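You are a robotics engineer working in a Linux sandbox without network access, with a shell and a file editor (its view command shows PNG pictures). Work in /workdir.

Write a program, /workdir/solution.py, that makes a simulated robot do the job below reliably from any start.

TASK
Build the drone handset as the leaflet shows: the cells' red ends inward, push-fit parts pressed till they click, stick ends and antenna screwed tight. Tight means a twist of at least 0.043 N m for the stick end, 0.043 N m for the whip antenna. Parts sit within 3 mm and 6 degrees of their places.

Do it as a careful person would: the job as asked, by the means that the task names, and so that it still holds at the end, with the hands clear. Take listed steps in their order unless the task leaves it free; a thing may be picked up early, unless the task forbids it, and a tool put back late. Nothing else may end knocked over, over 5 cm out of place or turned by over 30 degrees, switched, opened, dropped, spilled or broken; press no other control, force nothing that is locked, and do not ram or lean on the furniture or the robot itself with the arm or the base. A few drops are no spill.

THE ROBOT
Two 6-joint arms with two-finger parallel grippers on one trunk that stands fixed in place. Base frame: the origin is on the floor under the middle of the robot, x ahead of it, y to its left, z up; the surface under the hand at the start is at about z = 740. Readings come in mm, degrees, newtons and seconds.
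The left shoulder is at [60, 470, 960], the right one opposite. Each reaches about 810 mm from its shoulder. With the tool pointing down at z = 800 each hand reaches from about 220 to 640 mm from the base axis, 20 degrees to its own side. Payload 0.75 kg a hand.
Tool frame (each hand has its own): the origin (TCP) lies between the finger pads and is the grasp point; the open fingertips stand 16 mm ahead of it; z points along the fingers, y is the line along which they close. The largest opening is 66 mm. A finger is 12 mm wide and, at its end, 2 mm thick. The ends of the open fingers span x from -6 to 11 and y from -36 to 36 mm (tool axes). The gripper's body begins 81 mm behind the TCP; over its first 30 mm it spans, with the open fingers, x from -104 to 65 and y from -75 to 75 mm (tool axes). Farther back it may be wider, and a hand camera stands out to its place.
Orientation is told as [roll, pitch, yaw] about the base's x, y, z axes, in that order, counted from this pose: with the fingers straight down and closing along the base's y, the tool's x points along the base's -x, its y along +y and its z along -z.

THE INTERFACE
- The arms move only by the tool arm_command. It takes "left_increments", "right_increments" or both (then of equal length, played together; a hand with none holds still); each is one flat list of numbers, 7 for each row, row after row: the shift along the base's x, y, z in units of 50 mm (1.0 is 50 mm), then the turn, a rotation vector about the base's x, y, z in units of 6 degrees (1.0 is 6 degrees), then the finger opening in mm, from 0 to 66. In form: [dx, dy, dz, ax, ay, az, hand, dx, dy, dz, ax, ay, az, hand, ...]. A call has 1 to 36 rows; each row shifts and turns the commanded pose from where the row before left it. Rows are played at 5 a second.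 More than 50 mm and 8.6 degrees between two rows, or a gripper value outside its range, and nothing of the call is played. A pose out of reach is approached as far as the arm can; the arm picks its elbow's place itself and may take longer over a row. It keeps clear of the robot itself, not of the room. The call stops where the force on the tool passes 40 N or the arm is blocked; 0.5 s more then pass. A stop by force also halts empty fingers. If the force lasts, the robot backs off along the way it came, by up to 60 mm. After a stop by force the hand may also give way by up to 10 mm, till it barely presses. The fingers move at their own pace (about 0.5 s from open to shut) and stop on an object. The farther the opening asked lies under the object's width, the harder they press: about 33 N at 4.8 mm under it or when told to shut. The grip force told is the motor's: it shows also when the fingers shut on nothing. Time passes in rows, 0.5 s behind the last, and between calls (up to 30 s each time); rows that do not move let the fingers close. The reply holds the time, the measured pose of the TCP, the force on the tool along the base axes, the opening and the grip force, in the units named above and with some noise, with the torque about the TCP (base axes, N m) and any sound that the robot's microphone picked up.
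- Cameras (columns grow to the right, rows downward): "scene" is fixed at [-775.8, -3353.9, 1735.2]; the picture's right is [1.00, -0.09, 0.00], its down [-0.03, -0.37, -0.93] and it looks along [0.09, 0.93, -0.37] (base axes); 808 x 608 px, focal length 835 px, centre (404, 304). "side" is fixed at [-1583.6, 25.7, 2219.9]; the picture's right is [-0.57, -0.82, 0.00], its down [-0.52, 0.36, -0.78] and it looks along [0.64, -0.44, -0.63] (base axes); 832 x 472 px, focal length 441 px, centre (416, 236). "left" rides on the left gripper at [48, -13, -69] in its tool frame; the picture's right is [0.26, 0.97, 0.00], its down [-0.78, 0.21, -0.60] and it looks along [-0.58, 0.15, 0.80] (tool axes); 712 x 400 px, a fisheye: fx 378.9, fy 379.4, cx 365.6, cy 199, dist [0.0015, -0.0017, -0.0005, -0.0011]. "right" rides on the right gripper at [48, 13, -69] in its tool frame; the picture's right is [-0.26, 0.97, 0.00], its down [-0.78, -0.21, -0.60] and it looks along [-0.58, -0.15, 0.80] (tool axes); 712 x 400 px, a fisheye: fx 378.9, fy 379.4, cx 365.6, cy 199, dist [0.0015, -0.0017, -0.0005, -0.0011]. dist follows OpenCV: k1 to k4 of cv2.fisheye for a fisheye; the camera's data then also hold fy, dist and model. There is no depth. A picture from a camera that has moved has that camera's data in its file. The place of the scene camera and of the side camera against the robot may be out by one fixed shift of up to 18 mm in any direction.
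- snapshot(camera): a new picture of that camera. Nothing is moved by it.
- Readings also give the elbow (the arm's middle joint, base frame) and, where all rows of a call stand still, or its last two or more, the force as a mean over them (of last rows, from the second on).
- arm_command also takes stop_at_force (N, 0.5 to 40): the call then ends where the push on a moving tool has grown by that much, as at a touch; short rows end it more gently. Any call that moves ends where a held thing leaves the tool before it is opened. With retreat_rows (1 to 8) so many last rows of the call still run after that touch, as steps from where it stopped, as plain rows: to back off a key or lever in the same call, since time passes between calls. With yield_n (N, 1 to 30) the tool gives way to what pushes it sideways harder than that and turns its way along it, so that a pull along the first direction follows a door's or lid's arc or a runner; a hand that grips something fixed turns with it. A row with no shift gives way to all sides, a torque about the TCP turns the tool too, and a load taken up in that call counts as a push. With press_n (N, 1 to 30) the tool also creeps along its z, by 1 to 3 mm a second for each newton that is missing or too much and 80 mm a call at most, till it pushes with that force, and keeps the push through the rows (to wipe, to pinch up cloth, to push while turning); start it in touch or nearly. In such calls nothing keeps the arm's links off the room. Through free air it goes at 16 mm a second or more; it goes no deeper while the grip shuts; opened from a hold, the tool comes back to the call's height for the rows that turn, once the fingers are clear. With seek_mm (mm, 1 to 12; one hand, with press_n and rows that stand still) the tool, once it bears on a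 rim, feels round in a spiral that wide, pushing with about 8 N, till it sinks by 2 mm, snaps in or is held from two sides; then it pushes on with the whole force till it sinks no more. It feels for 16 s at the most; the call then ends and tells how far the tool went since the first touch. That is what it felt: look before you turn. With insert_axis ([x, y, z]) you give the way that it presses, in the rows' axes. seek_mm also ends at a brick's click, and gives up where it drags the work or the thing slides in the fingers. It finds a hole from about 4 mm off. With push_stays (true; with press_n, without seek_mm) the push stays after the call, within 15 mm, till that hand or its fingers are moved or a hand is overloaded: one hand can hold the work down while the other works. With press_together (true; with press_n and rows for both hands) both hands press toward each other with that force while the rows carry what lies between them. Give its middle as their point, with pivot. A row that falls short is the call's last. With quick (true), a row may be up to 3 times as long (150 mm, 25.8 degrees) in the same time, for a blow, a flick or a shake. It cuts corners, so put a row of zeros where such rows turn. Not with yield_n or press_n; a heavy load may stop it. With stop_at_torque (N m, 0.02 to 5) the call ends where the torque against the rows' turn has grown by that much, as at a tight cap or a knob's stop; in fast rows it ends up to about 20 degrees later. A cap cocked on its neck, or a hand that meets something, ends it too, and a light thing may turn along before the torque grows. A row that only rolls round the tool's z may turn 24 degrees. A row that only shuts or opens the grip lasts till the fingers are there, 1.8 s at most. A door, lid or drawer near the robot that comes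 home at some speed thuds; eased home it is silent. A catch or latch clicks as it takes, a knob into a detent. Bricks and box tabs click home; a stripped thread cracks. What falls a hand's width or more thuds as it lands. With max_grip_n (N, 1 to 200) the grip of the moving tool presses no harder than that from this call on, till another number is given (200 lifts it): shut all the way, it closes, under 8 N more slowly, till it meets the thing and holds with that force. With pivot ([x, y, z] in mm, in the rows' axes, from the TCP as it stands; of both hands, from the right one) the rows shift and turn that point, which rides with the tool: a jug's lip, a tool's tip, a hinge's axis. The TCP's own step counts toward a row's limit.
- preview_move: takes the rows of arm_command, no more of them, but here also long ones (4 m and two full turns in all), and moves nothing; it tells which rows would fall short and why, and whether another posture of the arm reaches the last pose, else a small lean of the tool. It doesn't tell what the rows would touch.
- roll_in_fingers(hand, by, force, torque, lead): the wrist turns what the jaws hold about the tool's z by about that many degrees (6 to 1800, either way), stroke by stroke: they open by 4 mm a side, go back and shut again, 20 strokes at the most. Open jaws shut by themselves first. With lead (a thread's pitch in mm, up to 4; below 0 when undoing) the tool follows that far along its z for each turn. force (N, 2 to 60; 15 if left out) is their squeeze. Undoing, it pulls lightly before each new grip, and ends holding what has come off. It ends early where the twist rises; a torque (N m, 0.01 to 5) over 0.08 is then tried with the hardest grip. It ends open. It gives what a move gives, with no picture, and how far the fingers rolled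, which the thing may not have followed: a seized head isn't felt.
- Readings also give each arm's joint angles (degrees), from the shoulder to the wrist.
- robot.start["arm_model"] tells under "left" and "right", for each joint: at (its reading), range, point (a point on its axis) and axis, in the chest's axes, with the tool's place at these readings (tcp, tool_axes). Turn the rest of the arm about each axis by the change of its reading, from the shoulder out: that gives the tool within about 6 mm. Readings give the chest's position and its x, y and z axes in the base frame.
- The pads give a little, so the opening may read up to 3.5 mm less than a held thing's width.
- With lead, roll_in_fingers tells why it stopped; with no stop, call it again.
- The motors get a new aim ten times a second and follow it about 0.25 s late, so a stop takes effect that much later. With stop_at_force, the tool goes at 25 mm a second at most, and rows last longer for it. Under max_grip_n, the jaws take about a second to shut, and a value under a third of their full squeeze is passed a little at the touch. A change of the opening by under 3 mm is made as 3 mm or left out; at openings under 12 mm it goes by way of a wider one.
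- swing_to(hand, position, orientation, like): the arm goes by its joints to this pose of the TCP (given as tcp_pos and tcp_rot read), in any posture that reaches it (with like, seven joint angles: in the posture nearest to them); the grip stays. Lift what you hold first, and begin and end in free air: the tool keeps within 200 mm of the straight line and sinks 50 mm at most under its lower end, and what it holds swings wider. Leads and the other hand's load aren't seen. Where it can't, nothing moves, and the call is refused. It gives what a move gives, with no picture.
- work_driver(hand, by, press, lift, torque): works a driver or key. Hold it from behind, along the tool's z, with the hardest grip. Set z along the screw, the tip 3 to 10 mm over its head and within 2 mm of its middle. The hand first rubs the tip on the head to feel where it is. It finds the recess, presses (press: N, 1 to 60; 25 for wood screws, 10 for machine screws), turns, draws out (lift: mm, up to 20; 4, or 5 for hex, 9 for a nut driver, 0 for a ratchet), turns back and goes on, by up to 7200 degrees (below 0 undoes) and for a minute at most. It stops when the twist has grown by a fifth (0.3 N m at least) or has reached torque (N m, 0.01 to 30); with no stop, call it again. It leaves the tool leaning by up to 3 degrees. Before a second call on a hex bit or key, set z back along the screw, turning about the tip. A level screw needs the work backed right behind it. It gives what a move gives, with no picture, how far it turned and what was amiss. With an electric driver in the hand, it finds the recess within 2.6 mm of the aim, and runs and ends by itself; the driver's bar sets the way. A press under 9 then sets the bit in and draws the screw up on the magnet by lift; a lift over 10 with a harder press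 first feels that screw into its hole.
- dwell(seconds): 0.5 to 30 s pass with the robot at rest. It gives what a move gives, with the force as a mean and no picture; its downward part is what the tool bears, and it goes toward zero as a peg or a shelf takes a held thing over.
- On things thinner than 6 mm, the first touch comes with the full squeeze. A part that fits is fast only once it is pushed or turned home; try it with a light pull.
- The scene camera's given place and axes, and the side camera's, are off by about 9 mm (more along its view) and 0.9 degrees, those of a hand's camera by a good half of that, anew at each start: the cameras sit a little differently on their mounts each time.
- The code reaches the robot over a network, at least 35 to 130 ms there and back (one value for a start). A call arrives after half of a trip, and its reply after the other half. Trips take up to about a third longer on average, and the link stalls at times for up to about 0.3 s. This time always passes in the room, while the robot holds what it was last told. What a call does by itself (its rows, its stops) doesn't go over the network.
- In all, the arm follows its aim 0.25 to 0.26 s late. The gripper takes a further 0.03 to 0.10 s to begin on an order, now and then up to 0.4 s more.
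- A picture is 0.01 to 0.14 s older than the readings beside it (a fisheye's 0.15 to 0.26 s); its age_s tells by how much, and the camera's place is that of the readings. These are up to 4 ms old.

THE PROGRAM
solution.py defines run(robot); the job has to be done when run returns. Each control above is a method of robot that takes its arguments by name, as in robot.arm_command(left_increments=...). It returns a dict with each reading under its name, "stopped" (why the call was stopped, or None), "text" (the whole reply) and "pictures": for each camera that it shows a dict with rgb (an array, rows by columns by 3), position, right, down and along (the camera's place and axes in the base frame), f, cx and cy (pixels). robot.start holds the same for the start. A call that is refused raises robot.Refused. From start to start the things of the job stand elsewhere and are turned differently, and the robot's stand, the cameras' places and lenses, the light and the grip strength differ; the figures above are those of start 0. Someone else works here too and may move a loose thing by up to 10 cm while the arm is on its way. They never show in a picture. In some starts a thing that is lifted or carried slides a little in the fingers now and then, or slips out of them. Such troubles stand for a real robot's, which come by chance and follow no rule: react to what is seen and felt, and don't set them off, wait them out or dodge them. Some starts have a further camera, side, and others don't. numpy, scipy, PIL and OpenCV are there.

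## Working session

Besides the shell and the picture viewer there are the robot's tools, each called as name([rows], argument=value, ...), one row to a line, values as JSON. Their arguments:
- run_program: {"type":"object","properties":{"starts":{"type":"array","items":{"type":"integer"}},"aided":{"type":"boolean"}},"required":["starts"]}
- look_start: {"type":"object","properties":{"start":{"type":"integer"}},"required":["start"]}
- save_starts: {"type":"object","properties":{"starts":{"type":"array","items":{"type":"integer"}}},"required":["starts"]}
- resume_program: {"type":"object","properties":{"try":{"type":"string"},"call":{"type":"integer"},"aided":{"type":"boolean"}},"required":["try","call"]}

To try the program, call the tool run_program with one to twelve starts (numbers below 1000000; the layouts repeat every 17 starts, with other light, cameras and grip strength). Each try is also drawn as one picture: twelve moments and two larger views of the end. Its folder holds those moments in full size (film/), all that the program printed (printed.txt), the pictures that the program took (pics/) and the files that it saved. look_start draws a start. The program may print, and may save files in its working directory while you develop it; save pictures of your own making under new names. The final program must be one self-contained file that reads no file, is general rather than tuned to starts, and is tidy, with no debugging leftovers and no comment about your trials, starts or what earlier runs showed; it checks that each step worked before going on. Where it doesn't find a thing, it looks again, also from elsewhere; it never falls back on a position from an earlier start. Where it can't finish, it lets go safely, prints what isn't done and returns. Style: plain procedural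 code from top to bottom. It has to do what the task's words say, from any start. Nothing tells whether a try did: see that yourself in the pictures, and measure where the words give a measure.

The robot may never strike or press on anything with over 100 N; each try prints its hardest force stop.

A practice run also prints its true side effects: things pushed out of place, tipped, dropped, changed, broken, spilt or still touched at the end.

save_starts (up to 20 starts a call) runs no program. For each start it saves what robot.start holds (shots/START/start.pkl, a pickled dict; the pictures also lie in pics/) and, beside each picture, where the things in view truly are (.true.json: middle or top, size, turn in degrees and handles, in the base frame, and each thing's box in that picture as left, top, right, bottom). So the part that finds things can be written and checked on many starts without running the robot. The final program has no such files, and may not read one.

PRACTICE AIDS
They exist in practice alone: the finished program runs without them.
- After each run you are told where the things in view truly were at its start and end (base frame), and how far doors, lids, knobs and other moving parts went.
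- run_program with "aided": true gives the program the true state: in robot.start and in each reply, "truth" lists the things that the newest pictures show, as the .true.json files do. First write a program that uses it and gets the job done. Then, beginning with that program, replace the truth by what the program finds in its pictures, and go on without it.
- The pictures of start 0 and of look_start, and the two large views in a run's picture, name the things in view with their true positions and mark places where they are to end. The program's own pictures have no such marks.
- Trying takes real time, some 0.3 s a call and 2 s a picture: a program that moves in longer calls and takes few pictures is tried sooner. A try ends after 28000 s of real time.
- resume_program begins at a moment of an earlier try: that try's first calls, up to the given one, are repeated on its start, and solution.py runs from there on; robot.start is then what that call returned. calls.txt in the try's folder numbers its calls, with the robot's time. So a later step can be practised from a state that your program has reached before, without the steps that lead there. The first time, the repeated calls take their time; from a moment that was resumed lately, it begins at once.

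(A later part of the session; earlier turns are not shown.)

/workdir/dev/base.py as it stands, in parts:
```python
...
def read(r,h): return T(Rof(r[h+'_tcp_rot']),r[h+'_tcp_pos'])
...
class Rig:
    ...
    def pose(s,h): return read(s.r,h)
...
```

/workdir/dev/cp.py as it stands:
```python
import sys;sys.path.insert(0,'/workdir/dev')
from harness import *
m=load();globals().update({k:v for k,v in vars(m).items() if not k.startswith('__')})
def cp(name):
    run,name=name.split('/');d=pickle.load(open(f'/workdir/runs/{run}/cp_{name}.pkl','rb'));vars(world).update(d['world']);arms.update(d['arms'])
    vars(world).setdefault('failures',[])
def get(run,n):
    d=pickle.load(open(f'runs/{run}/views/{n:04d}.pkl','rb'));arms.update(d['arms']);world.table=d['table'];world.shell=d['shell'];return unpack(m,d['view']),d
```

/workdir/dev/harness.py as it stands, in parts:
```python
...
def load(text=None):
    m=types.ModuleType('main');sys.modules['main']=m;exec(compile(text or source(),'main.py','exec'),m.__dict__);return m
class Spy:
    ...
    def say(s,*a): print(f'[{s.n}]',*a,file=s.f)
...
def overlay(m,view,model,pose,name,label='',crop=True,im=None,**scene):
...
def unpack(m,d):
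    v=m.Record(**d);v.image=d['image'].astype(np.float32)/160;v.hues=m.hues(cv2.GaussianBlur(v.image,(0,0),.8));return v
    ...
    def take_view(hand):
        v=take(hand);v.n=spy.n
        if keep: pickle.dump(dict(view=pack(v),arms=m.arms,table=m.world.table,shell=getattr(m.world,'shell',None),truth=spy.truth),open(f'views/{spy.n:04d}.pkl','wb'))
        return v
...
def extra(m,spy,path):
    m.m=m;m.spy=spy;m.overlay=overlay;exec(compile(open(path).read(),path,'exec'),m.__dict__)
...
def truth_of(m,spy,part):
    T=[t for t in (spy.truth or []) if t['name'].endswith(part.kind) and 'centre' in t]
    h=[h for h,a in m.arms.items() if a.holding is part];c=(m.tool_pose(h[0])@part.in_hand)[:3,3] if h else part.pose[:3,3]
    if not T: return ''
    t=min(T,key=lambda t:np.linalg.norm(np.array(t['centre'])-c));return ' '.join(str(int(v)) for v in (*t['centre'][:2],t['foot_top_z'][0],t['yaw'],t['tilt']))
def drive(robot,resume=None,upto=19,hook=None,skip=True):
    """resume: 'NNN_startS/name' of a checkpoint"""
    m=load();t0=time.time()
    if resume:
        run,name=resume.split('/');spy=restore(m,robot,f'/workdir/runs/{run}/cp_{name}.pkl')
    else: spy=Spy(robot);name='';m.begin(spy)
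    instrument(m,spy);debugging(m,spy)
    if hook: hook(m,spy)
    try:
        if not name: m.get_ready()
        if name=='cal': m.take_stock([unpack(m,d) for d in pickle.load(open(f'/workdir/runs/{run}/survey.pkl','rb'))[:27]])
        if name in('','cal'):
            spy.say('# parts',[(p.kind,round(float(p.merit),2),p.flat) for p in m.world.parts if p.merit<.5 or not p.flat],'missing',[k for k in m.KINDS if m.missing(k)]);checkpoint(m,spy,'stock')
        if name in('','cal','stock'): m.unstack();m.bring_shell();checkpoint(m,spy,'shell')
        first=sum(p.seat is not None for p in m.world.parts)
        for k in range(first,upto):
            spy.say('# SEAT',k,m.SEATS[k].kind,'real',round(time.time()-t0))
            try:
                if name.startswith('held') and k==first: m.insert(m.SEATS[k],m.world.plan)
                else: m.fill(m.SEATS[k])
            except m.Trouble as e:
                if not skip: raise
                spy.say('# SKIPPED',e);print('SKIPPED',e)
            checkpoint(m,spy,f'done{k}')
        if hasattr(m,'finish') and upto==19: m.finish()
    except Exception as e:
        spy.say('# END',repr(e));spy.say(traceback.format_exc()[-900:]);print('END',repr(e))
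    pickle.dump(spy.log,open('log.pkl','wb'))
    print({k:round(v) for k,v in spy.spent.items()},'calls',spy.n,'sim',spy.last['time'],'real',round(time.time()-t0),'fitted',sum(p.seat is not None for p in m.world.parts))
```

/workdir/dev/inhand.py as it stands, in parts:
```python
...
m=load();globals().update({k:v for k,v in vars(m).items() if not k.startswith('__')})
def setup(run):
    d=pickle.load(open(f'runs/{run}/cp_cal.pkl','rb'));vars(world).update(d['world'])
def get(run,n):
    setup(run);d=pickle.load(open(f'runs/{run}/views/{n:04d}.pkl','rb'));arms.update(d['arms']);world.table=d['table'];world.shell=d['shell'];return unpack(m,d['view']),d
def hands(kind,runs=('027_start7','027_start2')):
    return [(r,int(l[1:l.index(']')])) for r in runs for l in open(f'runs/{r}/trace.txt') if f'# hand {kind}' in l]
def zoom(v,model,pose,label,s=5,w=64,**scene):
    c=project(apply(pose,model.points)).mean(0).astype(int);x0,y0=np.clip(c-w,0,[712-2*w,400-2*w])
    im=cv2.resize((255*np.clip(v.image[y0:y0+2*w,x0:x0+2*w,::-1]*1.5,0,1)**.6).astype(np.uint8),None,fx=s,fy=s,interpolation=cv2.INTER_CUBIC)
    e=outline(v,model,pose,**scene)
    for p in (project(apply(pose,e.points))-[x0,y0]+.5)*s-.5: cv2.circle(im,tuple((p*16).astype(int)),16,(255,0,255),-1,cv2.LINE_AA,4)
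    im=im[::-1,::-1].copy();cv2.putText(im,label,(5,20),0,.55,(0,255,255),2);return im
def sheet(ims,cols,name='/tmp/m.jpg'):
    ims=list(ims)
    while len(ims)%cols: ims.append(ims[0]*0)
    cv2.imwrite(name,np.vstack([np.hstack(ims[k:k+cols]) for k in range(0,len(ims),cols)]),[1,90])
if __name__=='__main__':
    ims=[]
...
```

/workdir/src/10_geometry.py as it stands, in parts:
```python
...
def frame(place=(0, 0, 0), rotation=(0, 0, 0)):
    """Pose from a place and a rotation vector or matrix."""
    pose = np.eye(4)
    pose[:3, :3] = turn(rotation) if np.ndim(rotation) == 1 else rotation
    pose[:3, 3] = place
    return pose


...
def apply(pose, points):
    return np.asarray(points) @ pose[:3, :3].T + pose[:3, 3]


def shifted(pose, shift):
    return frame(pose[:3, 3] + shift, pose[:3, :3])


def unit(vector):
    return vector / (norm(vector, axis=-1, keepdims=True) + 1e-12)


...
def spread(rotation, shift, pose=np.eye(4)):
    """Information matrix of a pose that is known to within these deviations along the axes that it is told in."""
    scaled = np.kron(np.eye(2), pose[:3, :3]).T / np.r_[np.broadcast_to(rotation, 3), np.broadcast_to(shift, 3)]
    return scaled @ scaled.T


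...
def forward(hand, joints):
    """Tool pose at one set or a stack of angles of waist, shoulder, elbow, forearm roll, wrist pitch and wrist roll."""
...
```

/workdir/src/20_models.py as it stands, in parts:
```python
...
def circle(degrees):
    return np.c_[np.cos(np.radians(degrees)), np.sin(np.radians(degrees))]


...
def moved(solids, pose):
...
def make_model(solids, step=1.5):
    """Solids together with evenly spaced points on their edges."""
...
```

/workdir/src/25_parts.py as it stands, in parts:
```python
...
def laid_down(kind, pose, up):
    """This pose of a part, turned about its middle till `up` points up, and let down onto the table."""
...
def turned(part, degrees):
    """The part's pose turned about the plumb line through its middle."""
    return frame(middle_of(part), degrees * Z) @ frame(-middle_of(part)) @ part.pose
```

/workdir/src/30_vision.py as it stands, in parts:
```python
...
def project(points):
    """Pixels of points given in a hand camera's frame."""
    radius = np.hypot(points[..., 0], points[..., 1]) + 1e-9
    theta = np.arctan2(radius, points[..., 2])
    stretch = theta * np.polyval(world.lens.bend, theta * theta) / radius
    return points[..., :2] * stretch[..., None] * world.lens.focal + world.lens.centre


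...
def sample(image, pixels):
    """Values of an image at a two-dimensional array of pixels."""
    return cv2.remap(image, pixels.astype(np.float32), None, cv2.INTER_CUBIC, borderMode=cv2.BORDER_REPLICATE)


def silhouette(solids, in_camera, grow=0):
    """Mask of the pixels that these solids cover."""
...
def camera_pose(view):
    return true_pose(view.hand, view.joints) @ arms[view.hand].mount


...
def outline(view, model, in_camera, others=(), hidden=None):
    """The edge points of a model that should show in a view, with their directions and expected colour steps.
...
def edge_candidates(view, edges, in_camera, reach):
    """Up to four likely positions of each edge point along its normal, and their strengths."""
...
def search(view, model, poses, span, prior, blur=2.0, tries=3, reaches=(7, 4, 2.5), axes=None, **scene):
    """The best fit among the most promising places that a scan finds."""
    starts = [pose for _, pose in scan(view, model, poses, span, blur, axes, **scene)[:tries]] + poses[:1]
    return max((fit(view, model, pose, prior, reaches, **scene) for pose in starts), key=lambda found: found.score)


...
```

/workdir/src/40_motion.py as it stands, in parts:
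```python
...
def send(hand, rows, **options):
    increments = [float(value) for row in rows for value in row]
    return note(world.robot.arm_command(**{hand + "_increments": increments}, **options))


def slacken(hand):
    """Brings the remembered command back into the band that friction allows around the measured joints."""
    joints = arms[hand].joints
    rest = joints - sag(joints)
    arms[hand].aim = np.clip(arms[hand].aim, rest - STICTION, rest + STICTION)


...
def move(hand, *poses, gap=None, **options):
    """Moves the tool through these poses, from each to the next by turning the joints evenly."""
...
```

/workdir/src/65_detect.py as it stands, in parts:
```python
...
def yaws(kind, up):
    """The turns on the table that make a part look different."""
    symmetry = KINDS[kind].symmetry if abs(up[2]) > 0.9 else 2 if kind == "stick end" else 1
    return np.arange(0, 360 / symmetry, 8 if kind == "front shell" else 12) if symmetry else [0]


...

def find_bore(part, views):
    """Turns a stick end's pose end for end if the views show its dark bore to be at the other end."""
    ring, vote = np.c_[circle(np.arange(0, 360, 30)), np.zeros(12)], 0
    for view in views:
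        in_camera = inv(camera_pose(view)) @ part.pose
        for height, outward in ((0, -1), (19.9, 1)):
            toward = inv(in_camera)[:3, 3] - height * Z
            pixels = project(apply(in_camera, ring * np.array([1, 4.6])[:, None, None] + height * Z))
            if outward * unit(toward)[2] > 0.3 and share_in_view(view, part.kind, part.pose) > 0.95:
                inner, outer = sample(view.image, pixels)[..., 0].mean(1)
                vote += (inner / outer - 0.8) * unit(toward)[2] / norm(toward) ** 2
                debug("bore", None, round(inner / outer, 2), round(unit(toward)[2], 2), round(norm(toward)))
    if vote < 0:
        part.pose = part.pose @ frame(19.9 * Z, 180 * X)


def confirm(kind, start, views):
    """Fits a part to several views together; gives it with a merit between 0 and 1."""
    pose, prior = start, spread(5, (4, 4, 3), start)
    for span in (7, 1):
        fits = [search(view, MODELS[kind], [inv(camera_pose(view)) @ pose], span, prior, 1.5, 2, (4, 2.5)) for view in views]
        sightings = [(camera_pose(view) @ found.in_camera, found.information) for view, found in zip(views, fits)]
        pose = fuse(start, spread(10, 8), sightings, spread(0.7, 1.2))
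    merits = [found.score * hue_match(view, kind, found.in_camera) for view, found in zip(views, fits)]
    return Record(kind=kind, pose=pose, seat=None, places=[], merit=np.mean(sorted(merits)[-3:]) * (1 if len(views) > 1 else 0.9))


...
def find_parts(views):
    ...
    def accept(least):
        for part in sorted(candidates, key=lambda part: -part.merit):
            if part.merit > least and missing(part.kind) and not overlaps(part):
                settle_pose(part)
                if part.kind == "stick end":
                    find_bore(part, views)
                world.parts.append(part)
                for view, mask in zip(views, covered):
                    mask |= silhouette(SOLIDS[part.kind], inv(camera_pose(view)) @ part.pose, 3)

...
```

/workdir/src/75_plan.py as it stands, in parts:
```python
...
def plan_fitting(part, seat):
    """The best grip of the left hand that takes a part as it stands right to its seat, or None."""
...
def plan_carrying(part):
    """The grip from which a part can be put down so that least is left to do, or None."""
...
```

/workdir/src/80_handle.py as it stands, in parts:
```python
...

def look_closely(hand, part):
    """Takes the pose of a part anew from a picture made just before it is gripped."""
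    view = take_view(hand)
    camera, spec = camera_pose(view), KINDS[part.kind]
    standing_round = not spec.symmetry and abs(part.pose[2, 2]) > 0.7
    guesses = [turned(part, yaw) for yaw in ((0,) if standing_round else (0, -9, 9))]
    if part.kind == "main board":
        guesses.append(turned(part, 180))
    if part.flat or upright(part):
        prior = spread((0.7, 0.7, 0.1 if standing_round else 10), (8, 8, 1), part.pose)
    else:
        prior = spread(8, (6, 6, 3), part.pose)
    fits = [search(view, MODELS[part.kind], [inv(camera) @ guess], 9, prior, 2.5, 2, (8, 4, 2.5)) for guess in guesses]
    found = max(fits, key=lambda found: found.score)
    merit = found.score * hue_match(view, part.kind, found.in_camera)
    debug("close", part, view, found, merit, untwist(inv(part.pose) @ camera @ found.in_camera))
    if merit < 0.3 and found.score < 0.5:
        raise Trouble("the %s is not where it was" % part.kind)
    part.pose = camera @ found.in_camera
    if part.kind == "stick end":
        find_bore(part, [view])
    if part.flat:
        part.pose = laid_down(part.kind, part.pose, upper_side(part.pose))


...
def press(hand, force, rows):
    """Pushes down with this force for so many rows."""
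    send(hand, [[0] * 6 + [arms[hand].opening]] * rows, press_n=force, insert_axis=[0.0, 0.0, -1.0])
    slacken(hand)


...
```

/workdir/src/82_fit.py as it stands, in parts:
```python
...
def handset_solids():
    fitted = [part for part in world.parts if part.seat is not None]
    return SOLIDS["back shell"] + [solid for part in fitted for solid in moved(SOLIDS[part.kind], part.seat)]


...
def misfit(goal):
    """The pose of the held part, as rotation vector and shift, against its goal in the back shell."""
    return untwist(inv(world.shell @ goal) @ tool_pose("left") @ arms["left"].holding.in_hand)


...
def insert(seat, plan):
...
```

View /tmp/m.jpg

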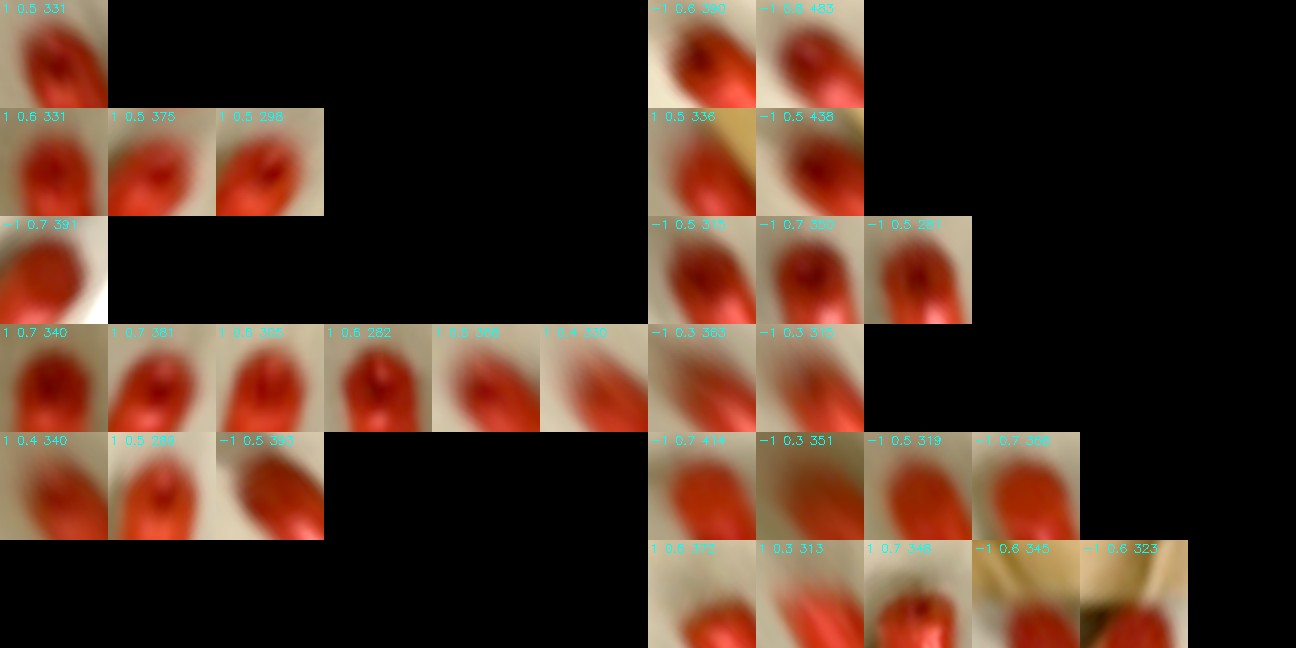

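```bash
cd /workdir && cat > /tmp/t.py <<'E'
import sys;sys.path.insert(0,'/workdir/dev')
from inhand import *
ims=[]
for r,n,t in (('027_start2',1508,(403,128,148,90)),('027_start2',1520,(399,137,0,180)),('027_start2',1662,(543,442,0,180)),('027_start7',1226,(622,-61,104,90)),('027_start7',1241,(399,27,0,180)),('027_start7',1263,(655,151,-162,90)),('027_start7',1278,(526,307,-12,90)),('027_start7',1291,(525,376,0,0))):
    v,d=get(r,n);cam=camera_pose(v);p=Record(kind='stick end');p.pose=laid_down(p.kind,frame((t[0],t[1],750)),X if t[3]==90 else Z)
    f=search(v,MODELS[p.kind],[inv(cam)@turned(p,y) for y in (range(0,180,10) if t[3]==90 else [0])],14,spread(1.5,(5,5,2)),2.5,5);p.pose=cam@f.in_camera
    out=[];m.debug=lambda t,_,*a: out.append(tuple(round(float(x),2) for x in a));find_bore(p,[v]);print(n,t,out)
    ims.append(zoom(v,MODELS[p.kind],f.in_camera,f'{n} {out}',3.2,48))
sheet(ims,4)
E
python3 /tmp/t.py
```

```text
1508 (403, 128, 148, 90) [(0.27, 0.93, 134.0)]
1520 (399, 137, 0, 180) [(0.1, 0.91, 134.0)]
1662 (543, 442, 0, 180) [(0.24, 0.92, 135.0)]
1226 (622, -61, 104, 90) [(0.44, 0.93, 131.0)]
1241 (399, 27, 0, 180) [(0.32, 0.91, 137.0)]
1263 (655, 151, -162, 90) [(0.1, -0.85, 139.0)]
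1278 (526, 307, -12, 90) [(1.03, -0.93, 136.0)]
1291 (525, 376, 0, 0) [(0.99, 0.92, 136.0)]
```

View /tmp/m.jpg

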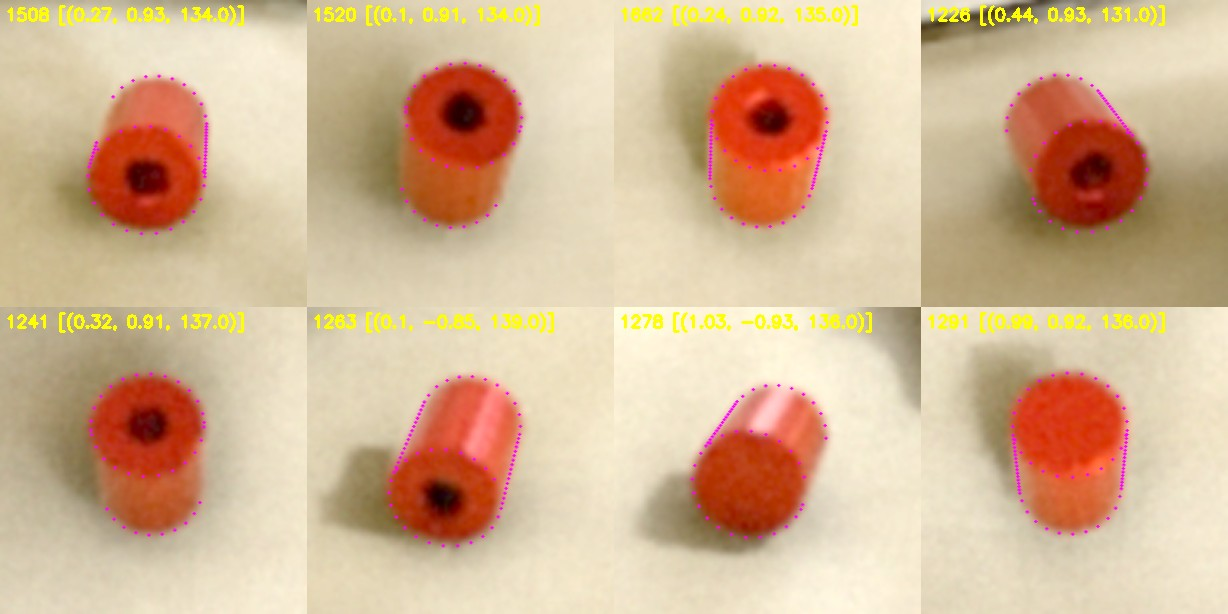

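```bash
cd /workdir && python3 - <<'E'
def sub(path, old, new, count=1):
    s=open(path).read()
    assert s.count(old)>=1,(path,old)
    open(path,'w').write(s.replace(old,new,count))
d='/workdir/src/65_detect.py'
s=open(d).read();a=s.index('def find_bore');b=s.index('def confirm(')
open(d,'w').write(s[:a]+s[b:])
sub(d,'''                if part.kind == "stick end":
                    find_bore(part, views)
''','')
h='/workdir/src/80_handle.py'
sub(h,'def look_closely(','''def find_bore(part, view):
    """Turns a stick end's pose end for end if a close view shows its dark bore to be at the other end."""
    in_camera, ring = inv(camera_pose(view)) @ part.pose, np.c_[circle(np.arange(0, 360, 30)), np.zeros(12)]
    for height, outward in ((0, -1), (19.9, 1)):
        if outward * unit(inv(in_camera)[:3, 3] - height * Z)[2] > 0.3:
            pixels = project(apply(in_camera, np.array([ring, 4.6 * ring]) + height * Z))
            inner, outer = sample(view.image, pixels)[..., 0].mean(1)
            if (inner < 0.78 * outer) == (outward > 0):
                part.pose = part.pose @ frame(19.9 * Z, 180 * X)


def look_closely(''')
sub(h,'find_bore(part, [view])','find_bore(part, view)')
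h='/workdir/dev/harness.py'
sub(h,"for k in range(first,upto):","for k in (range(first,upto) if isinstance(upto,int) else upto):")
sub(h,"name.startswith('held') and k==first","name.startswith('held') and m.arms['left'].holding")
E
cat > dev/screw1.py <<'E'
def st(r): return f"z {r['left_tcp_pos'][2]} q6 {r['left_joint angles'][6]} M {r['left_moment']} F {r.get('left_mean force',r['left_ft_force'])} g {r['left_finger_gap']} {r['left_grip_force']}"
def roll(deg,**kw):
    arm=arms['left'];n=int(np.ceil(abs(deg)/22));ax=forward('left',arm.aim)[:3,2]
    r=send('left',[[0,0,0,*(ax*deg/n/6),arm.opening]]*n,**kw);arm.aim=arm.aim+[0,0,0,0,0,deg];slacken('left');return r
def screw_tight(seat,goal):
    arm=arms['left'];part=arm.holding
    def look():
        v=take_view('left');overlay(m,v,MODELS[part.kind],inv(arm.mount)@part.in_hand,f'dbg/{spy.n:04d}_screw.jpg',str(spy.n));spy.say('# S true',truth_of(m,spy,part),misfit(goal))
    look();hard=0
    for stroke in range(9):
        width=arm.gap
        move('left',gap=width+8,pause=2);r=roll(-140-arm.joints[5]);spy.say('# S back',st(r))
        move('left',gap=0,pause=3);press('left',4,3)
        for k in range(6):
            r=roll(44,press_n=4,insert_axis=[0.,0.,-1.]);spy.say('# S',stroke,k,st(r),r['stopped'] or '', 'CRACK' if 'crack' in r['text'] else '')
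        look()
        if abs(r['left_moment'][2])>.16: hard+=1
        if hard>=2: break
    press('left',1,3)
E
cat > solution.py <<'E'
import sys;sys.path.insert(0,'/workdir/dev')
from harness import *
def hook(m,spy): spy.cap=1100;extra(m,spy,'/workdir/dev/screw1.py')
def run(robot): drive(robot,'025_start7/shell',[0,6,11,12,16,18],hook)
E
python3 -c "
import sys;sys.path.insert(0,'dev')
from cp import *
cp('025_start7/shell');world.failures=[('left',frame((400,200,800),TOOL_DOWN))]
for p in world.parts:
    t=time.time();s=[x for x in SEATS if x.kind==p.kind][0];f=plan_fitting(p,s);c=None if f else plan_carrying(p);print(p.kind,p.pose[:2,3].round(),f and round(f.cost),c and (c.hand,round(c.cost)),round(time.time()-t,1))
"
```

```text
front shell [566. 346.] 6 None 0.1
gimbal [318.  52.] 8 None 0.1
gimbal [331. 311.] 7 None 0.1
main board [394. 433.] 8 None 0.1
display [ 435. -285.] None ('right', 42) 1.2
fan [363. -25.] 21 None 0.0
cell [ 403. -204.] None ('right', 63) 1.5
cell [321. 147.] 24 None 0.0
speaker [274. -38.] 85 None 0.2
switch [ 339. -299.] None ('right', 126) 3.7
switch [ 631. -225.] None ('right', 187) 3.5
knob [325. -47.] 16 None 0.2
knob [ 745. -260.] None ('right', 410) 0.4
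stick end [631. -60.] None ('right', 63) 0.9
stick end [651. 159.] None ('left', 203) 4.3
antenna [ 494. -285.] None ('right', 29) 1.2
switch [ 533. -116.] None ('right', 198) 3.0
radio module [ 326. -198.] None ('right', 34) 1.0
switch [ 565. -165.] None ('right', 49) 1.4
```

resume_program(try="025_start7", call=126, aided=true)

```text
start 7: the program ran to its end; ended at 584 s after 227 calls; force stops 0; side effects: tx end1 is still touched; picture: runs/029_start7/film.png
truly, at the start (base frame, mm): main board middle [394.0, 436.0, 746.0], turned -144.0 degrees; round speaker middle [273.0, -37.0, 745.0], turned 30.0 degrees; round cell middle [320.0, 149.0, 749.0], turned -119.0 degrees; stick gimbal middle [317.0, 53.0, 763.0], turned -159.0 degrees; round cell middle [403.0, -203.0, 749.0], turned -37.0 degrees; stick gimbal middle [346.0, 259.0, 763.0], turned 135.0 degrees; radio module middle [325.0, -197.0, 747.0], turned 167.0 degrees; cooling fan middle [363.0, -24.0, 744.0], turned -95.0 degrees; display middle [435.0, -285.0, 750.0], turned 35.0 degrees; stick end middle [655.0, 151.0, 746.0], turned -162.0 degrees; trim knob middle [745.0, -260.0, 747.0], turned 111.0 degrees; stick end middle [622.0, -61.0, 746.0], turned 104.0 degrees; trim knob middle [324.0, -46.0, 747.0], turned 142.0 degrees; toggle switch middle [316.0, -290.0, 747.0], turned -22.0 degrees; toggle switch middle [551.0, -131.0, 749.0], turned 137.0 degrees; toggle switch middle [543.0, -161.0, 749.0], turned -180.0 degrees
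truly, at the end (base frame, mm): main board middle [437.0, 153.0, 752.0], turned -90.0 degrees; round cell middle [320.0, 149.0, 749.0], turned -119.0 degrees; stick gimbal middle [433.0, 209.0, 769.0], turned -180.0 degrees; round cell middle [403.0, -203.0, 749.0], turned -37.0 degrees; stick gimbal middle [434.0, 98.0, 769.0], turned 90.0 degrees; radio module middle [325.0, -197.0, 747.0], turned 167.0 degrees; cooling fan middle [363.0, -24.0, 744.0], turned -95.0 degrees; display middle [435.0, -285.0, 750.0], turned 35.0 degrees; stick end middle [655.0, 151.0, 746.0], turned -162.0 degrees; stick end middle [434.0, 98.0, 798.0], turned 66.0 degrees; trim knob middle [324.0, -46.0, 747.0], turned 142.0 degrees; toggle switch middle [316.0, -290.0, 747.0], turned -22.0 degrees; toggle switch middle [551.0, -131.0, 749.0], turned 137.0 degrees; toggle switch middle [543.0, -161.0, 749.0], turned -180.0 degrees; toggle switch middle [652.0, -235.0, 747.0], turned 153.0 degrees; handset front shell middle [567.0, 347.0, 755.0], turned -101.0 degrees
SKIPPED the speaker could not be fitted
Trying again: the gimbal is not where it was
Trying again: the stick end is not where it was
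END NameError("name 'truth_of' is not defined")
{'arm_command': 387, 'snapshot': 71} calls 353 sim 584.3 real 551 fitted 3
```

```bash
cd /workdir && W=200 ./ts 029 126 2000 | grep -v handset; ./tr 029 | grep "# handset" | cut -c1-80 | head -20; cat runs/029*/printed.txt | head
```

```text
[126] # SEAT 0 main board real 0
[128] # close main board 0.62 0.62 [0.1 0 0.1 -0.7 -0.5 1.3] TRUE 394 436 740 -144 0
[132] # gripped [-0.3 0.1 -0.2 -0.3 0.9 0.2] 42.6 43.9
[134] # hand main board 0.64 [0.4 -0.3 0.2 1.2 -0.1 -0.9] TRUE 395 436 771 -144 0
[136] # work main board 0.67 [0 0 0 0.1 0 -0.1] TRUE 437 155 792 -90 0
[138] # work main board 0.63 [0 -0.1 0 0 0 -0.1] TRUE 440 153 760 -90 1
[145] # pressed 6 0 [0.5 -0.2 0 -0.2 0.4 0.1]
[146] # pressed 6 0 [0.5 -0.2 0 -0.2 0.4 0.1]
[147] # home 0 [0.4 -0.2 0 -0.2 0.3 0.3]
[151] # done main board 0.56 [0.5 -0.3 -0.3 0.2 0.1 0.3] TRUE 437 153 746 -90 0
[151] # SEAT 6 speaker real 54
[153] # close speaker 0.54 0.54 [0.1 -0.1 0 -1 -0.4 -0.2] TRUE 273 -37 740 30 0
[157] # gripped [0 0.1 0 0.7 0.6 0.4] 24.3 26.0
[159] # hand speaker 0.47 [0 -0.3 0 1.2 -0.1 0.4] TRUE 271 -37 768 31 1
[162] # placed [0.2 0.6 0.1 -1.4 2 1.1]
[166] # close speaker 0.52 0.52 [0.1 0 0 0.8 -0.5 0.8] TRUE 317 234 740 -14 0
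[171] # gripped [-0.1 -0.1 -0.1 -0.2 1.4 1 ] 24.3 26.0
[173] # hand speaker 0.47 [-0.3 -0.5 0 -0.2 -0.2 -0.6] TRUE 314 237 768 -13 1
[176] # placed [-0.7 0 -0.1 1.6 -4.4 0.7]
[180] # close speaker 0.59 0.59 [0.1 0 0 0.6 0.9 0.8] TRUE 408 297 740 -88 0
[184] # gripped [0 0.1 -0.2 2 -0.3 1 ] 24.3 26.0
[186] # hand speaker 0.5 [-0.1 -0.6 0 0.7 -0.1 -0.3] TRUE 408 296 770 -88 0
[189] # placed [-0.7 -0.2 0.3 -1.3 -3.1 0.4]
[193] # close speaker 0.56 0.56 [0.2 0.1 0 0.5 0.5 0.8] TRUE 425 347 740 -73 0
[200] # gripped [-0.2 1.4 0.8 -1 -4.4 0.8] 24.3 26.0
[202] # hand speaker 0.49 [0 -1.7 0 -1.8 0 -1.1] TRUE 428 341 770 -72 0
[205] # placed [0.1 -0.1 -0.2 0.9 0.2 1 ]
[209] # close speaker 0.56 0.56 [0.1 -0.1 0 0.9 0.6 1 ] TRUE 380 375 740 -72 0
[213] # gripped [0.1 0.1 0.1 1.3 -1.4 1 ] 24.3 26.0
[215] # hand speaker 0.49 [0 -0.5 0 0.3 0 -0.1] TRUE 378 373 768 -72 0
[218] # placed [-0.6 0.2 -0.1 0.3 -2.7 0.5]
[222] # close speaker 0.53 0.53 [0.1 0.1 0 0.5 0.6 0.8] TRUE 394 424 740 -57 0
[226] # gripped [-0.1 0 0.2 -0.1 -3.2 0.8] 24.3 26.0
[228] # hand speaker 0.46 [-0.1 -0.7 -0.1 0 -0.1 -0.7] TRUE 395 420 769 -57 0
[231] # placed [-0.2 0.2 -0.2 -0.3 -0.6 0.9]
[233] # SKIPPED the speaker could not be fitted
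[233] # SEAT 11 gimbal real 197
[235] # close gimbal 0.03 0.0 [0 -0.1 -9.7 2.4 -6.6 -0.2] TRUE 418 315 740 150 0
[235] # TROUBLE the gimbal is not where it was
[243] # close gimbal 0.76 0.76 [0.7 0.4 -0.1 -1.9 3 -0.7] TRUE 418 315 740 150 0
[246] # gripped [0 0.3 -0.1 0.4 -0.8 0.8] 45.0 45.8
[248] # hand gimbal 0.59 [0.3 0.4 0 -0.2 0.1 -0.1] TRUE 418 312 769 150 0
[250] # work gimbal 0.47 [0 0.1 0.2 0 0 0 ] TRUE 432 100 791 90 0
[255] # pressed 6 0 [0.2 -0.1 0 0.2 1.1 -0.9]
[256] # pressed 6 0 [0.2 -0.1 0 0.4 1 -0.8]
[257] # home 0 [0.3 0.1 0 -0.3 1.6 -0.7]
[261] # done gimbal 0.59 [0 0.7 0.7 -0.3 -0.4 -1 ] TRUE 433 99 746 90 0
[261] # SEAT 12 gimbal real 262
[263] # close gimbal 0.68 0.57 [0.9 0.4 0.3 -0.4 -0.7 -1.4] TRUE 317 53 740 -159 0
[268] # gripped [0 0.1 -0.3 1.5 0.4 0.7] 45.0 45.8
[270] # hand gimbal 0.41 [0.2 0.7 0.5 1.2 0.1 0.8] TRUE 318 54 768 -159 0
[272] # work gimbal 0.56 [-0.1 0 0 0.1 0 -0.1] TRUE 434 209 799 -180 0
[274] # work gimbal 0.49 [0 0.1 -0.1 0 0 0 ] TRUE 434 207 758 180 1
[278] # pressed 6 0 [-0.2 -0.5 -0.2 -0.1 0.6 -1.1]
[279] # pressed 6 0 [-0.2 -0.5 -0.2 -0.1 0.6 -1 ]
[280] # home 0 [-0.1 -0.4 -0.2 -0.5 0.8 -0.8]
[284] # done gimbal 0.6 [0.6 0.7 0.2 -0.4 -0.3 -1 ] TRUE 433 209 746 -180 0
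[284] # SEAT 16 stick end real 314
[287] # close stick end 0.48 0.48 [-0.4 0 0 -1.1 0 0.4] TRUE 622 -61 739 104 90
[289] # close stick end 0.34 0.27 [0.9 0 0 -0.2 0.1 2.6] TRUE 622 -61 739 104 90
[289] # TROUBLE the stick end is not where it was
[297] # close stick end 0.43 0.43 [0.2 0 0 -1.1 0.2 1.4] TRUE 622 -61 739 104 90
[299] # close stick end 0.52 0.52 [0.1 -0.3 0 -0.7 0.3 -0.1] TRUE 622 -61 739 104 90
[308] # gripped [-0.1 -0.3 0 -0.7 1 -0.5] 12.0 12.8
[310] # hand stick end 0.8 [0 0.2 -0.2 0.8 0.2 0.2] TRUE 620 -63 763 102 90
[314] # placed [0.3 0.6 -0.4 0.3 0 3.4]
[319] # close stick end 0.49 0.49 [-0.5 0 0 -0.2 0 -0.4] TRUE 316 77 739 178 90
[323] # gripped [0.4 0.2 -0.1 1 0.7 0.2] 12.0 12.8
[325] # hand stick end 0.74 [0 -2.9 -0.1 0.5 0.2 1.7] TRUE 316 76 770 177 90
[329] # placed [-0.4 0.1 0.1 -2.9 -1.4 -0.6]
[333] # close stick end 0.46 0.42 [-0.3 0 0 2.7 0 -0.4] TRUE 317 24 740 48 0
[336] # gripped [-0.1 -0.2 0.1 -0.4 0.2 -0.3] 11.7 12.8
[338] # hand stick end 0.67 [0 -0.4 0 -0.2 0.1 2.6] TRUE 316 25 768 48 1
[340] # work stick end 0.53 [0.2 3.4 0 -1.6 0.3 0.8] TRUE 434 99 811 67 0
[342] # work stick end 0.54 [0 0 0 -0.1 0 0 ] TRUE 434 100 799 66 3
[350] # pressed 6 0 [-1.4 0.9 -0.5 -0.4 -2.8 1.6]
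[351] # pressed 6 0 [-1.5 1 -0.5 -0.5 -3 1.5]
[352] # home 0 [-1.3 1 -0.5 -0.3 -2.8 1.7]
[353] # END NameError("name 'truth_of' is not defined")
[136] # handset 5 0.59 454.16 [ 0.1 -0.1 -0.1 -0.2 -0.2 -0.4]
[138] # handset 5 0.54 769.28 [-0. 0. 0. -0.3 -0.2 -0.1]
[151] # handset 5 0.52 1488.0 [-0.2 0.2 0.2 0.1 0.8 0.6]
[250] # handset 5 0.37 632.75 [-0.2 -0.1 -0.3 0.5 -0.5 -0.3]
[252] # handset 5 0.3 794.01 [-0.5 -0.3 -0.1 -0. 0.5 -0.2]
[252] # handset 18 0.31 794.01 [-0.5 -0.3 -0.1 -0. 0.5 -0.2]
[261] # handset 5 0.4 1328.88 [ 0.4 0.1 0.1 -0.1 -0.1 0.1]
[272] # handset 5 0.43 1001.77 [-0.4 -0.2 -0.2 0.2 0.2 0.7]
[274] # handset 5 0.39 1389.35 [-0.1 -0.1 0.1 -0.2 0.1 -0.3]
[284] # handset 5 0.41 2207.67 [ 0.4 0.3 0.3 0.3 -0.1 0. ]
[340] # handset 5 0.48 1413.21 [ 0.1 -0.4 -0.1 -0.2 0. -0.7]
[342] # handset 5 0.45 1467.33 [-0. 0. 0. -0.1 -0.1 0.4]
SKIPPED the speaker could not be fitted
Trying again: the gimbal is not where it was
Trying again: the stick end is not where it was
END NameError("name 'truth_of' is not defined")
{'arm_command': 387, 'snapshot': 71} calls 353 sim 584.3 real 551 fitted 3
```

```bash
cd /workdir && C=500x500 ./mont 029 4 0.7 289 310 325 333 338 340 342 353
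```

```text
(no output)
```

View /tmp/m.jpg

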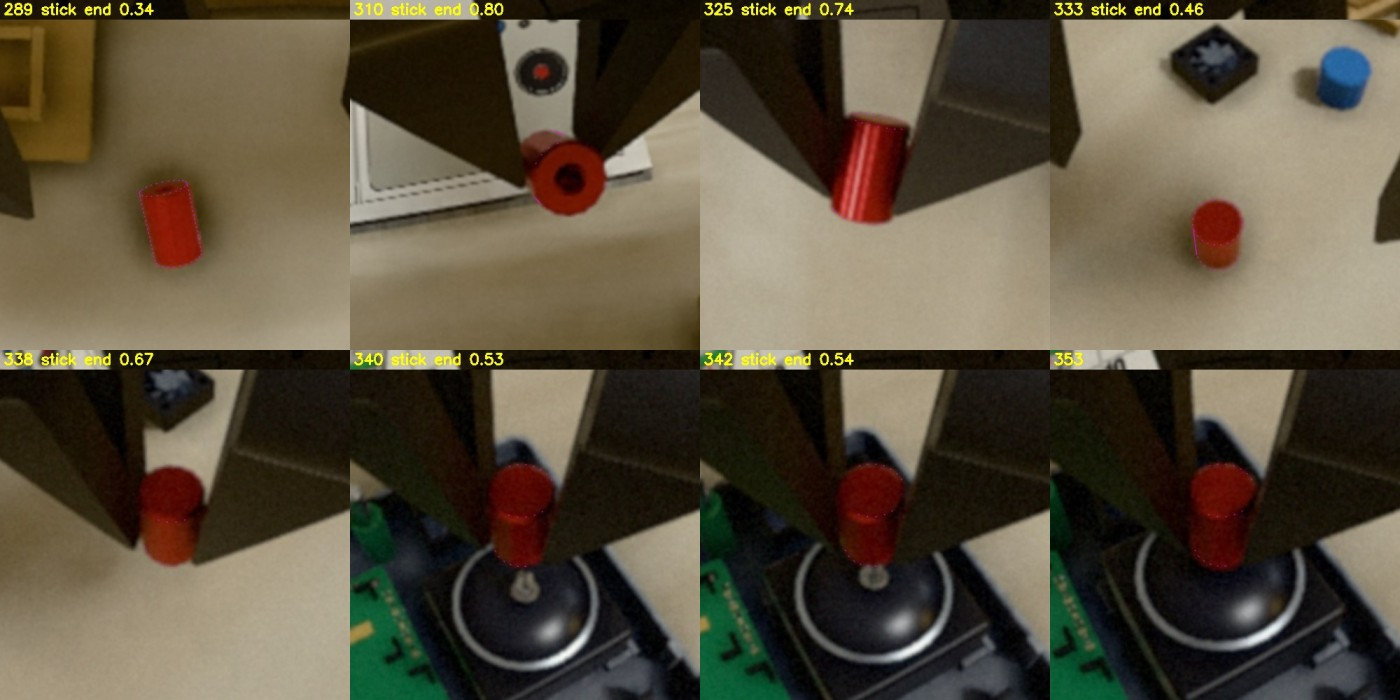

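```bash
cd /workdir && cat > dev/tune.py <<'E'
import sys;sys.path.insert(0,'/workdir/dev')
from inhand import *
import copy
def dataset(kind,runs=('027_start7','027_start2','029_start7'),most=8):
    out=[]
    for r in runs:
        L=[l for l in open(f'runs/{r}/trace.txt') if f'# close {kind}' in l and len(l.split('TRUE')[1].split())==5]
        seen=set()
        for l in L:
            n=int(l[1:l.index(']')]);x,y,z,yaw,tilt=map(int,l.split('TRUE')[1].split())
            if (x//20,y//20) in seen or abs(z-740)>2 or (tilt%90>1 and kind!='cell'): continue
            seen.add((x//20,y//20));out.append((r,n,x,y,yaw,tilt))
    return out[:most]
def load_view(kind,r,n,x,y,yaw,tilt):
    if r.startswith('029'): setup('027_start7');d=pickle.load(open(f'runs/{r}/views/{n:04d}.pkl','rb'));arms.update(d['arms']);world.table=d['table'];v=unpack(m,d['view'])
    else: v,d=get(r,n)
    cam=camera_pose(v);up=X if tilt==90 else Z;p=Record(kind=kind);p.pose=laid_down(kind,frame((x,y,750)),up)
    c=apply(p.pose,(MODELS[kind].points.min(0)+MODELS[kind].points.max(0))/2);p.pose=shifted(p.pose,(np.array([x,y,0])-c)*[1,1,0])
    f=search(v,MODELS[kind],[inv(cam)@turned(p,a) for a in yaws(kind,up)],14,spread((.7,.7,8),(5,5,.3),p.pose),2.5,5);p.pose=laid_down(kind,cam@f.in_camera,up)
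    return Record(view=v,arms=copy.deepcopy(dict(arms)),pose=p.pose,cam=cam,n=n,score=f.score)
def score(D,model):
    s=[]
    for d in D:
        arms.update(d.arms);s.append(fit(d.view,model,inv(d.cam)@d.pose,spread((.5,.5,5),(3,3,.5),d.pose),(4,2.5,2.5)).score)
    return np.array(s)
def scaled(kind,dx,dy,dz):
    size=np.ptp(MODELS[kind].points,axis=0);S=np.diag([*(1+np.array([dx,dy,dz])/size),1]);out=moved(SOLIDS[kind],S)
    for a,b in zip(out,SOLIDS[kind]): a.normals=b.normals;a.levels=(np.vstack([a.starts,a.ends])@b.normals.T).max(0)
    return make_model(out,1.2)
if __name__=='__main__':
  for kind in sys.argv[1:]:
    D=[load_view(kind,*e) for e in dataset(kind)];D=[d for d in D if d.score>.3];print(kind,len(D),score(D,MODELS[kind]))
    for dz in (-1,-.5,0,.5): print('  dz',dz,[round(float(score(D,scaled(kind,d,d,dz)).mean()),2) for d in (-1.2,-.8,-.4,0,.4)])
E
python3 dev/tune.py "stick end" knob speaker fan & python3 dev/tune.py "radio module" display switch gimbal cell > /tmp/o2; wait; cat /tmp/o2
```

```text
stick end 8 [0.5  0.52 0.63 0.72 0.57 0.62 0.57 0.58]
  dz -1 [0.37, 0.43, 0.55, 0.61, 0.57]
  dz -0.5 [0.38, 0.47, 0.58, 0.61, 0.54]
  dz 0 [0.4, 0.51, 0.59, 0.59, 0.5]
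  dz 0.5 [0.43, 0.53, 0.58, 0.55, 0.45]
knob 6 [0.52 0.69 0.57 0.67 0.7  0.66]
  dz -1 [0.45, 0.5, 0.6, 0.67, 0.64]
  dz -0.5 [0.47, 0.54, 0.63, 0.67, 0.6]
  dz 0 [0.47, 0.56, 0.64, 0.64, 0.54]
  dz 0.5 [0.46, 0.56, 0.6, 0.56, 0.47]
speaker 8 [0.66 0.6  0.59 0.56 0.54 0.5  0.75 0.68]
  dz -1 [0.41, 0.42, 0.46, 0.56, 0.57]
  dz -0.5 [0.43, 0.43, 0.49, 0.59, 0.58]
  dz 0 [0.44, 0.45, 0.53, 0.61, 0.58]
  dz 0.5 [0.44, 0.45, 0.56, 0.62, 0.56]
fan 3 [0.65 0.72 0.72]
  dz -1 [0.34, 0.36, 0.46, 0.59, 0.66]
  dz -0.5 [0.35, 0.38, 0.53, 0.66, 0.7]
  dz 0 [0.36, 0.45, 0.6, 0.7, 0.69]
  dz 0.5 [0.39, 0.51, 0.65, 0.7, 0.64]
radio module 4 [0.67 0.5  0.54 0.58]
  dz -1 [0.43, 0.48, 0.55, 0.59, 0.56]
  dz -0.5 [0.43, 0.5, 0.56, 0.59, 0.55]
  dz 0 [0.45, 0.52, 0.57, 0.57, 0.52]
  dz 0.5 [0.46, 0.53, 0.56, 0.55, 0.48]
display 4 [0.72 0.8  0.61 0.85]
  dz -1 [0.51, 0.61, 0.67, 0.72, 0.74]
  dz -0.5 [0.56, 0.64, 0.7, 0.73, 0.74]
  dz 0 [0.59, 0.67, 0.72, 0.74, 0.74]
  dz 0.5 [0.62, 0.69, 0.73, 0.75, 0.74]
switch 6 [0.72 0.44 0.42 0.57 0.33 0.41]
  dz -1 [0.4, 0.42, 0.46, 0.48, 0.47]
  dz -0.5 [0.41, 0.43, 0.47, 0.48, 0.48]
  dz 0 [0.41, 0.44, 0.48, 0.48, 0.47]
  dz 0.5 [0.42, 0.44, 0.47, 0.47, 0.46]
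gimbal 8 [0.73 0.75 0.76 0.75 0.75 0.73 0.73 0.59]
  dz -1 [0.67, 0.69, 0.71, 0.71, 0.69]
  dz -0.5 [0.68, 0.7, 0.72, 0.72, 0.7]
  dz 0 [0.69, 0.71, 0.72, 0.72, 0.7]
  dz 0.5 [0.7, 0.72, 0.73, 0.72, 0.7]
cell 6 [0.32 0.62 0.6  0.61 0.51 0.51]
  dz -1 [0.5, 0.57, 0.59, 0.54, 0.48]
  dz -0.5 [0.52, 0.58, 0.59, 0.54, 0.48]
  dz 0 [0.56, 0.59, 0.58, 0.53, 0.47]
  dz 0.5 [0.53, 0.59, 0.57, 0.53, 0.45]
```

```bash
cd /workdir && cat > /tmp/t.py <<'E'
import sys;sys.path.insert(0,'/workdir/dev')
from cp import *
cp('029_start7/done12');fitted=[p for p in world.parts if p.seat is not None];print([p.kind for p in fitted])
out=[]
for n,k in ((252,1),(284,3)):
    v,d=get('029_start7',n);keep=[p for p in fitted if p.kind=='main board'] if k==1 else fitted;world.parts=keep
    arm=arms['left'];hidden=~v.free
    if arm.holding: hidden=hidden|silhouette(SOLIDS[arm.holding.kind],inv(arm.mount)@arm.holding.in_hand,3)
    model=make_model(handset_solids(),2);f=fit(v,model,inv(camera_pose(v))@world.shell,spread(1,3),(7,4,2.5),hidden=hidden);print(f.score)
    e=outline(v,model,f.in_camera,hidden=hidden);pos,st=edge_candidates(v,e,f.in_camera,2.5);u=project(apply(f.in_camera,e.points));vote=(st*np.exp(-(pos-(u*e.across).sum(1)[:,None])**2/2/.81)).max(1)
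    im=cv2.resize((255*np.clip(v.image[...,::-1]*1.8,0,1)**.6).astype(np.uint8),None,fx=2.2,fy=2.2,interpolation=cv2.INTER_CUBIC)
    for p,w in zip((u+.5)*2.2-.5,vote): cv2.circle(im,tuple((p*16).astype(int)),20,(0,255,0) if w>.4 else (0,0,255),-1,cv2.LINE_AA,4)
    out.append(im[::-1,::-1])
cv2.imwrite('/tmp/m.jpg',np.vstack(out),[1,88])
E
python3 /tmp/t.py
```

```text
['gimbal', 'main board', 'gimbal']
0.30714498938456775
0.410911143935387
```

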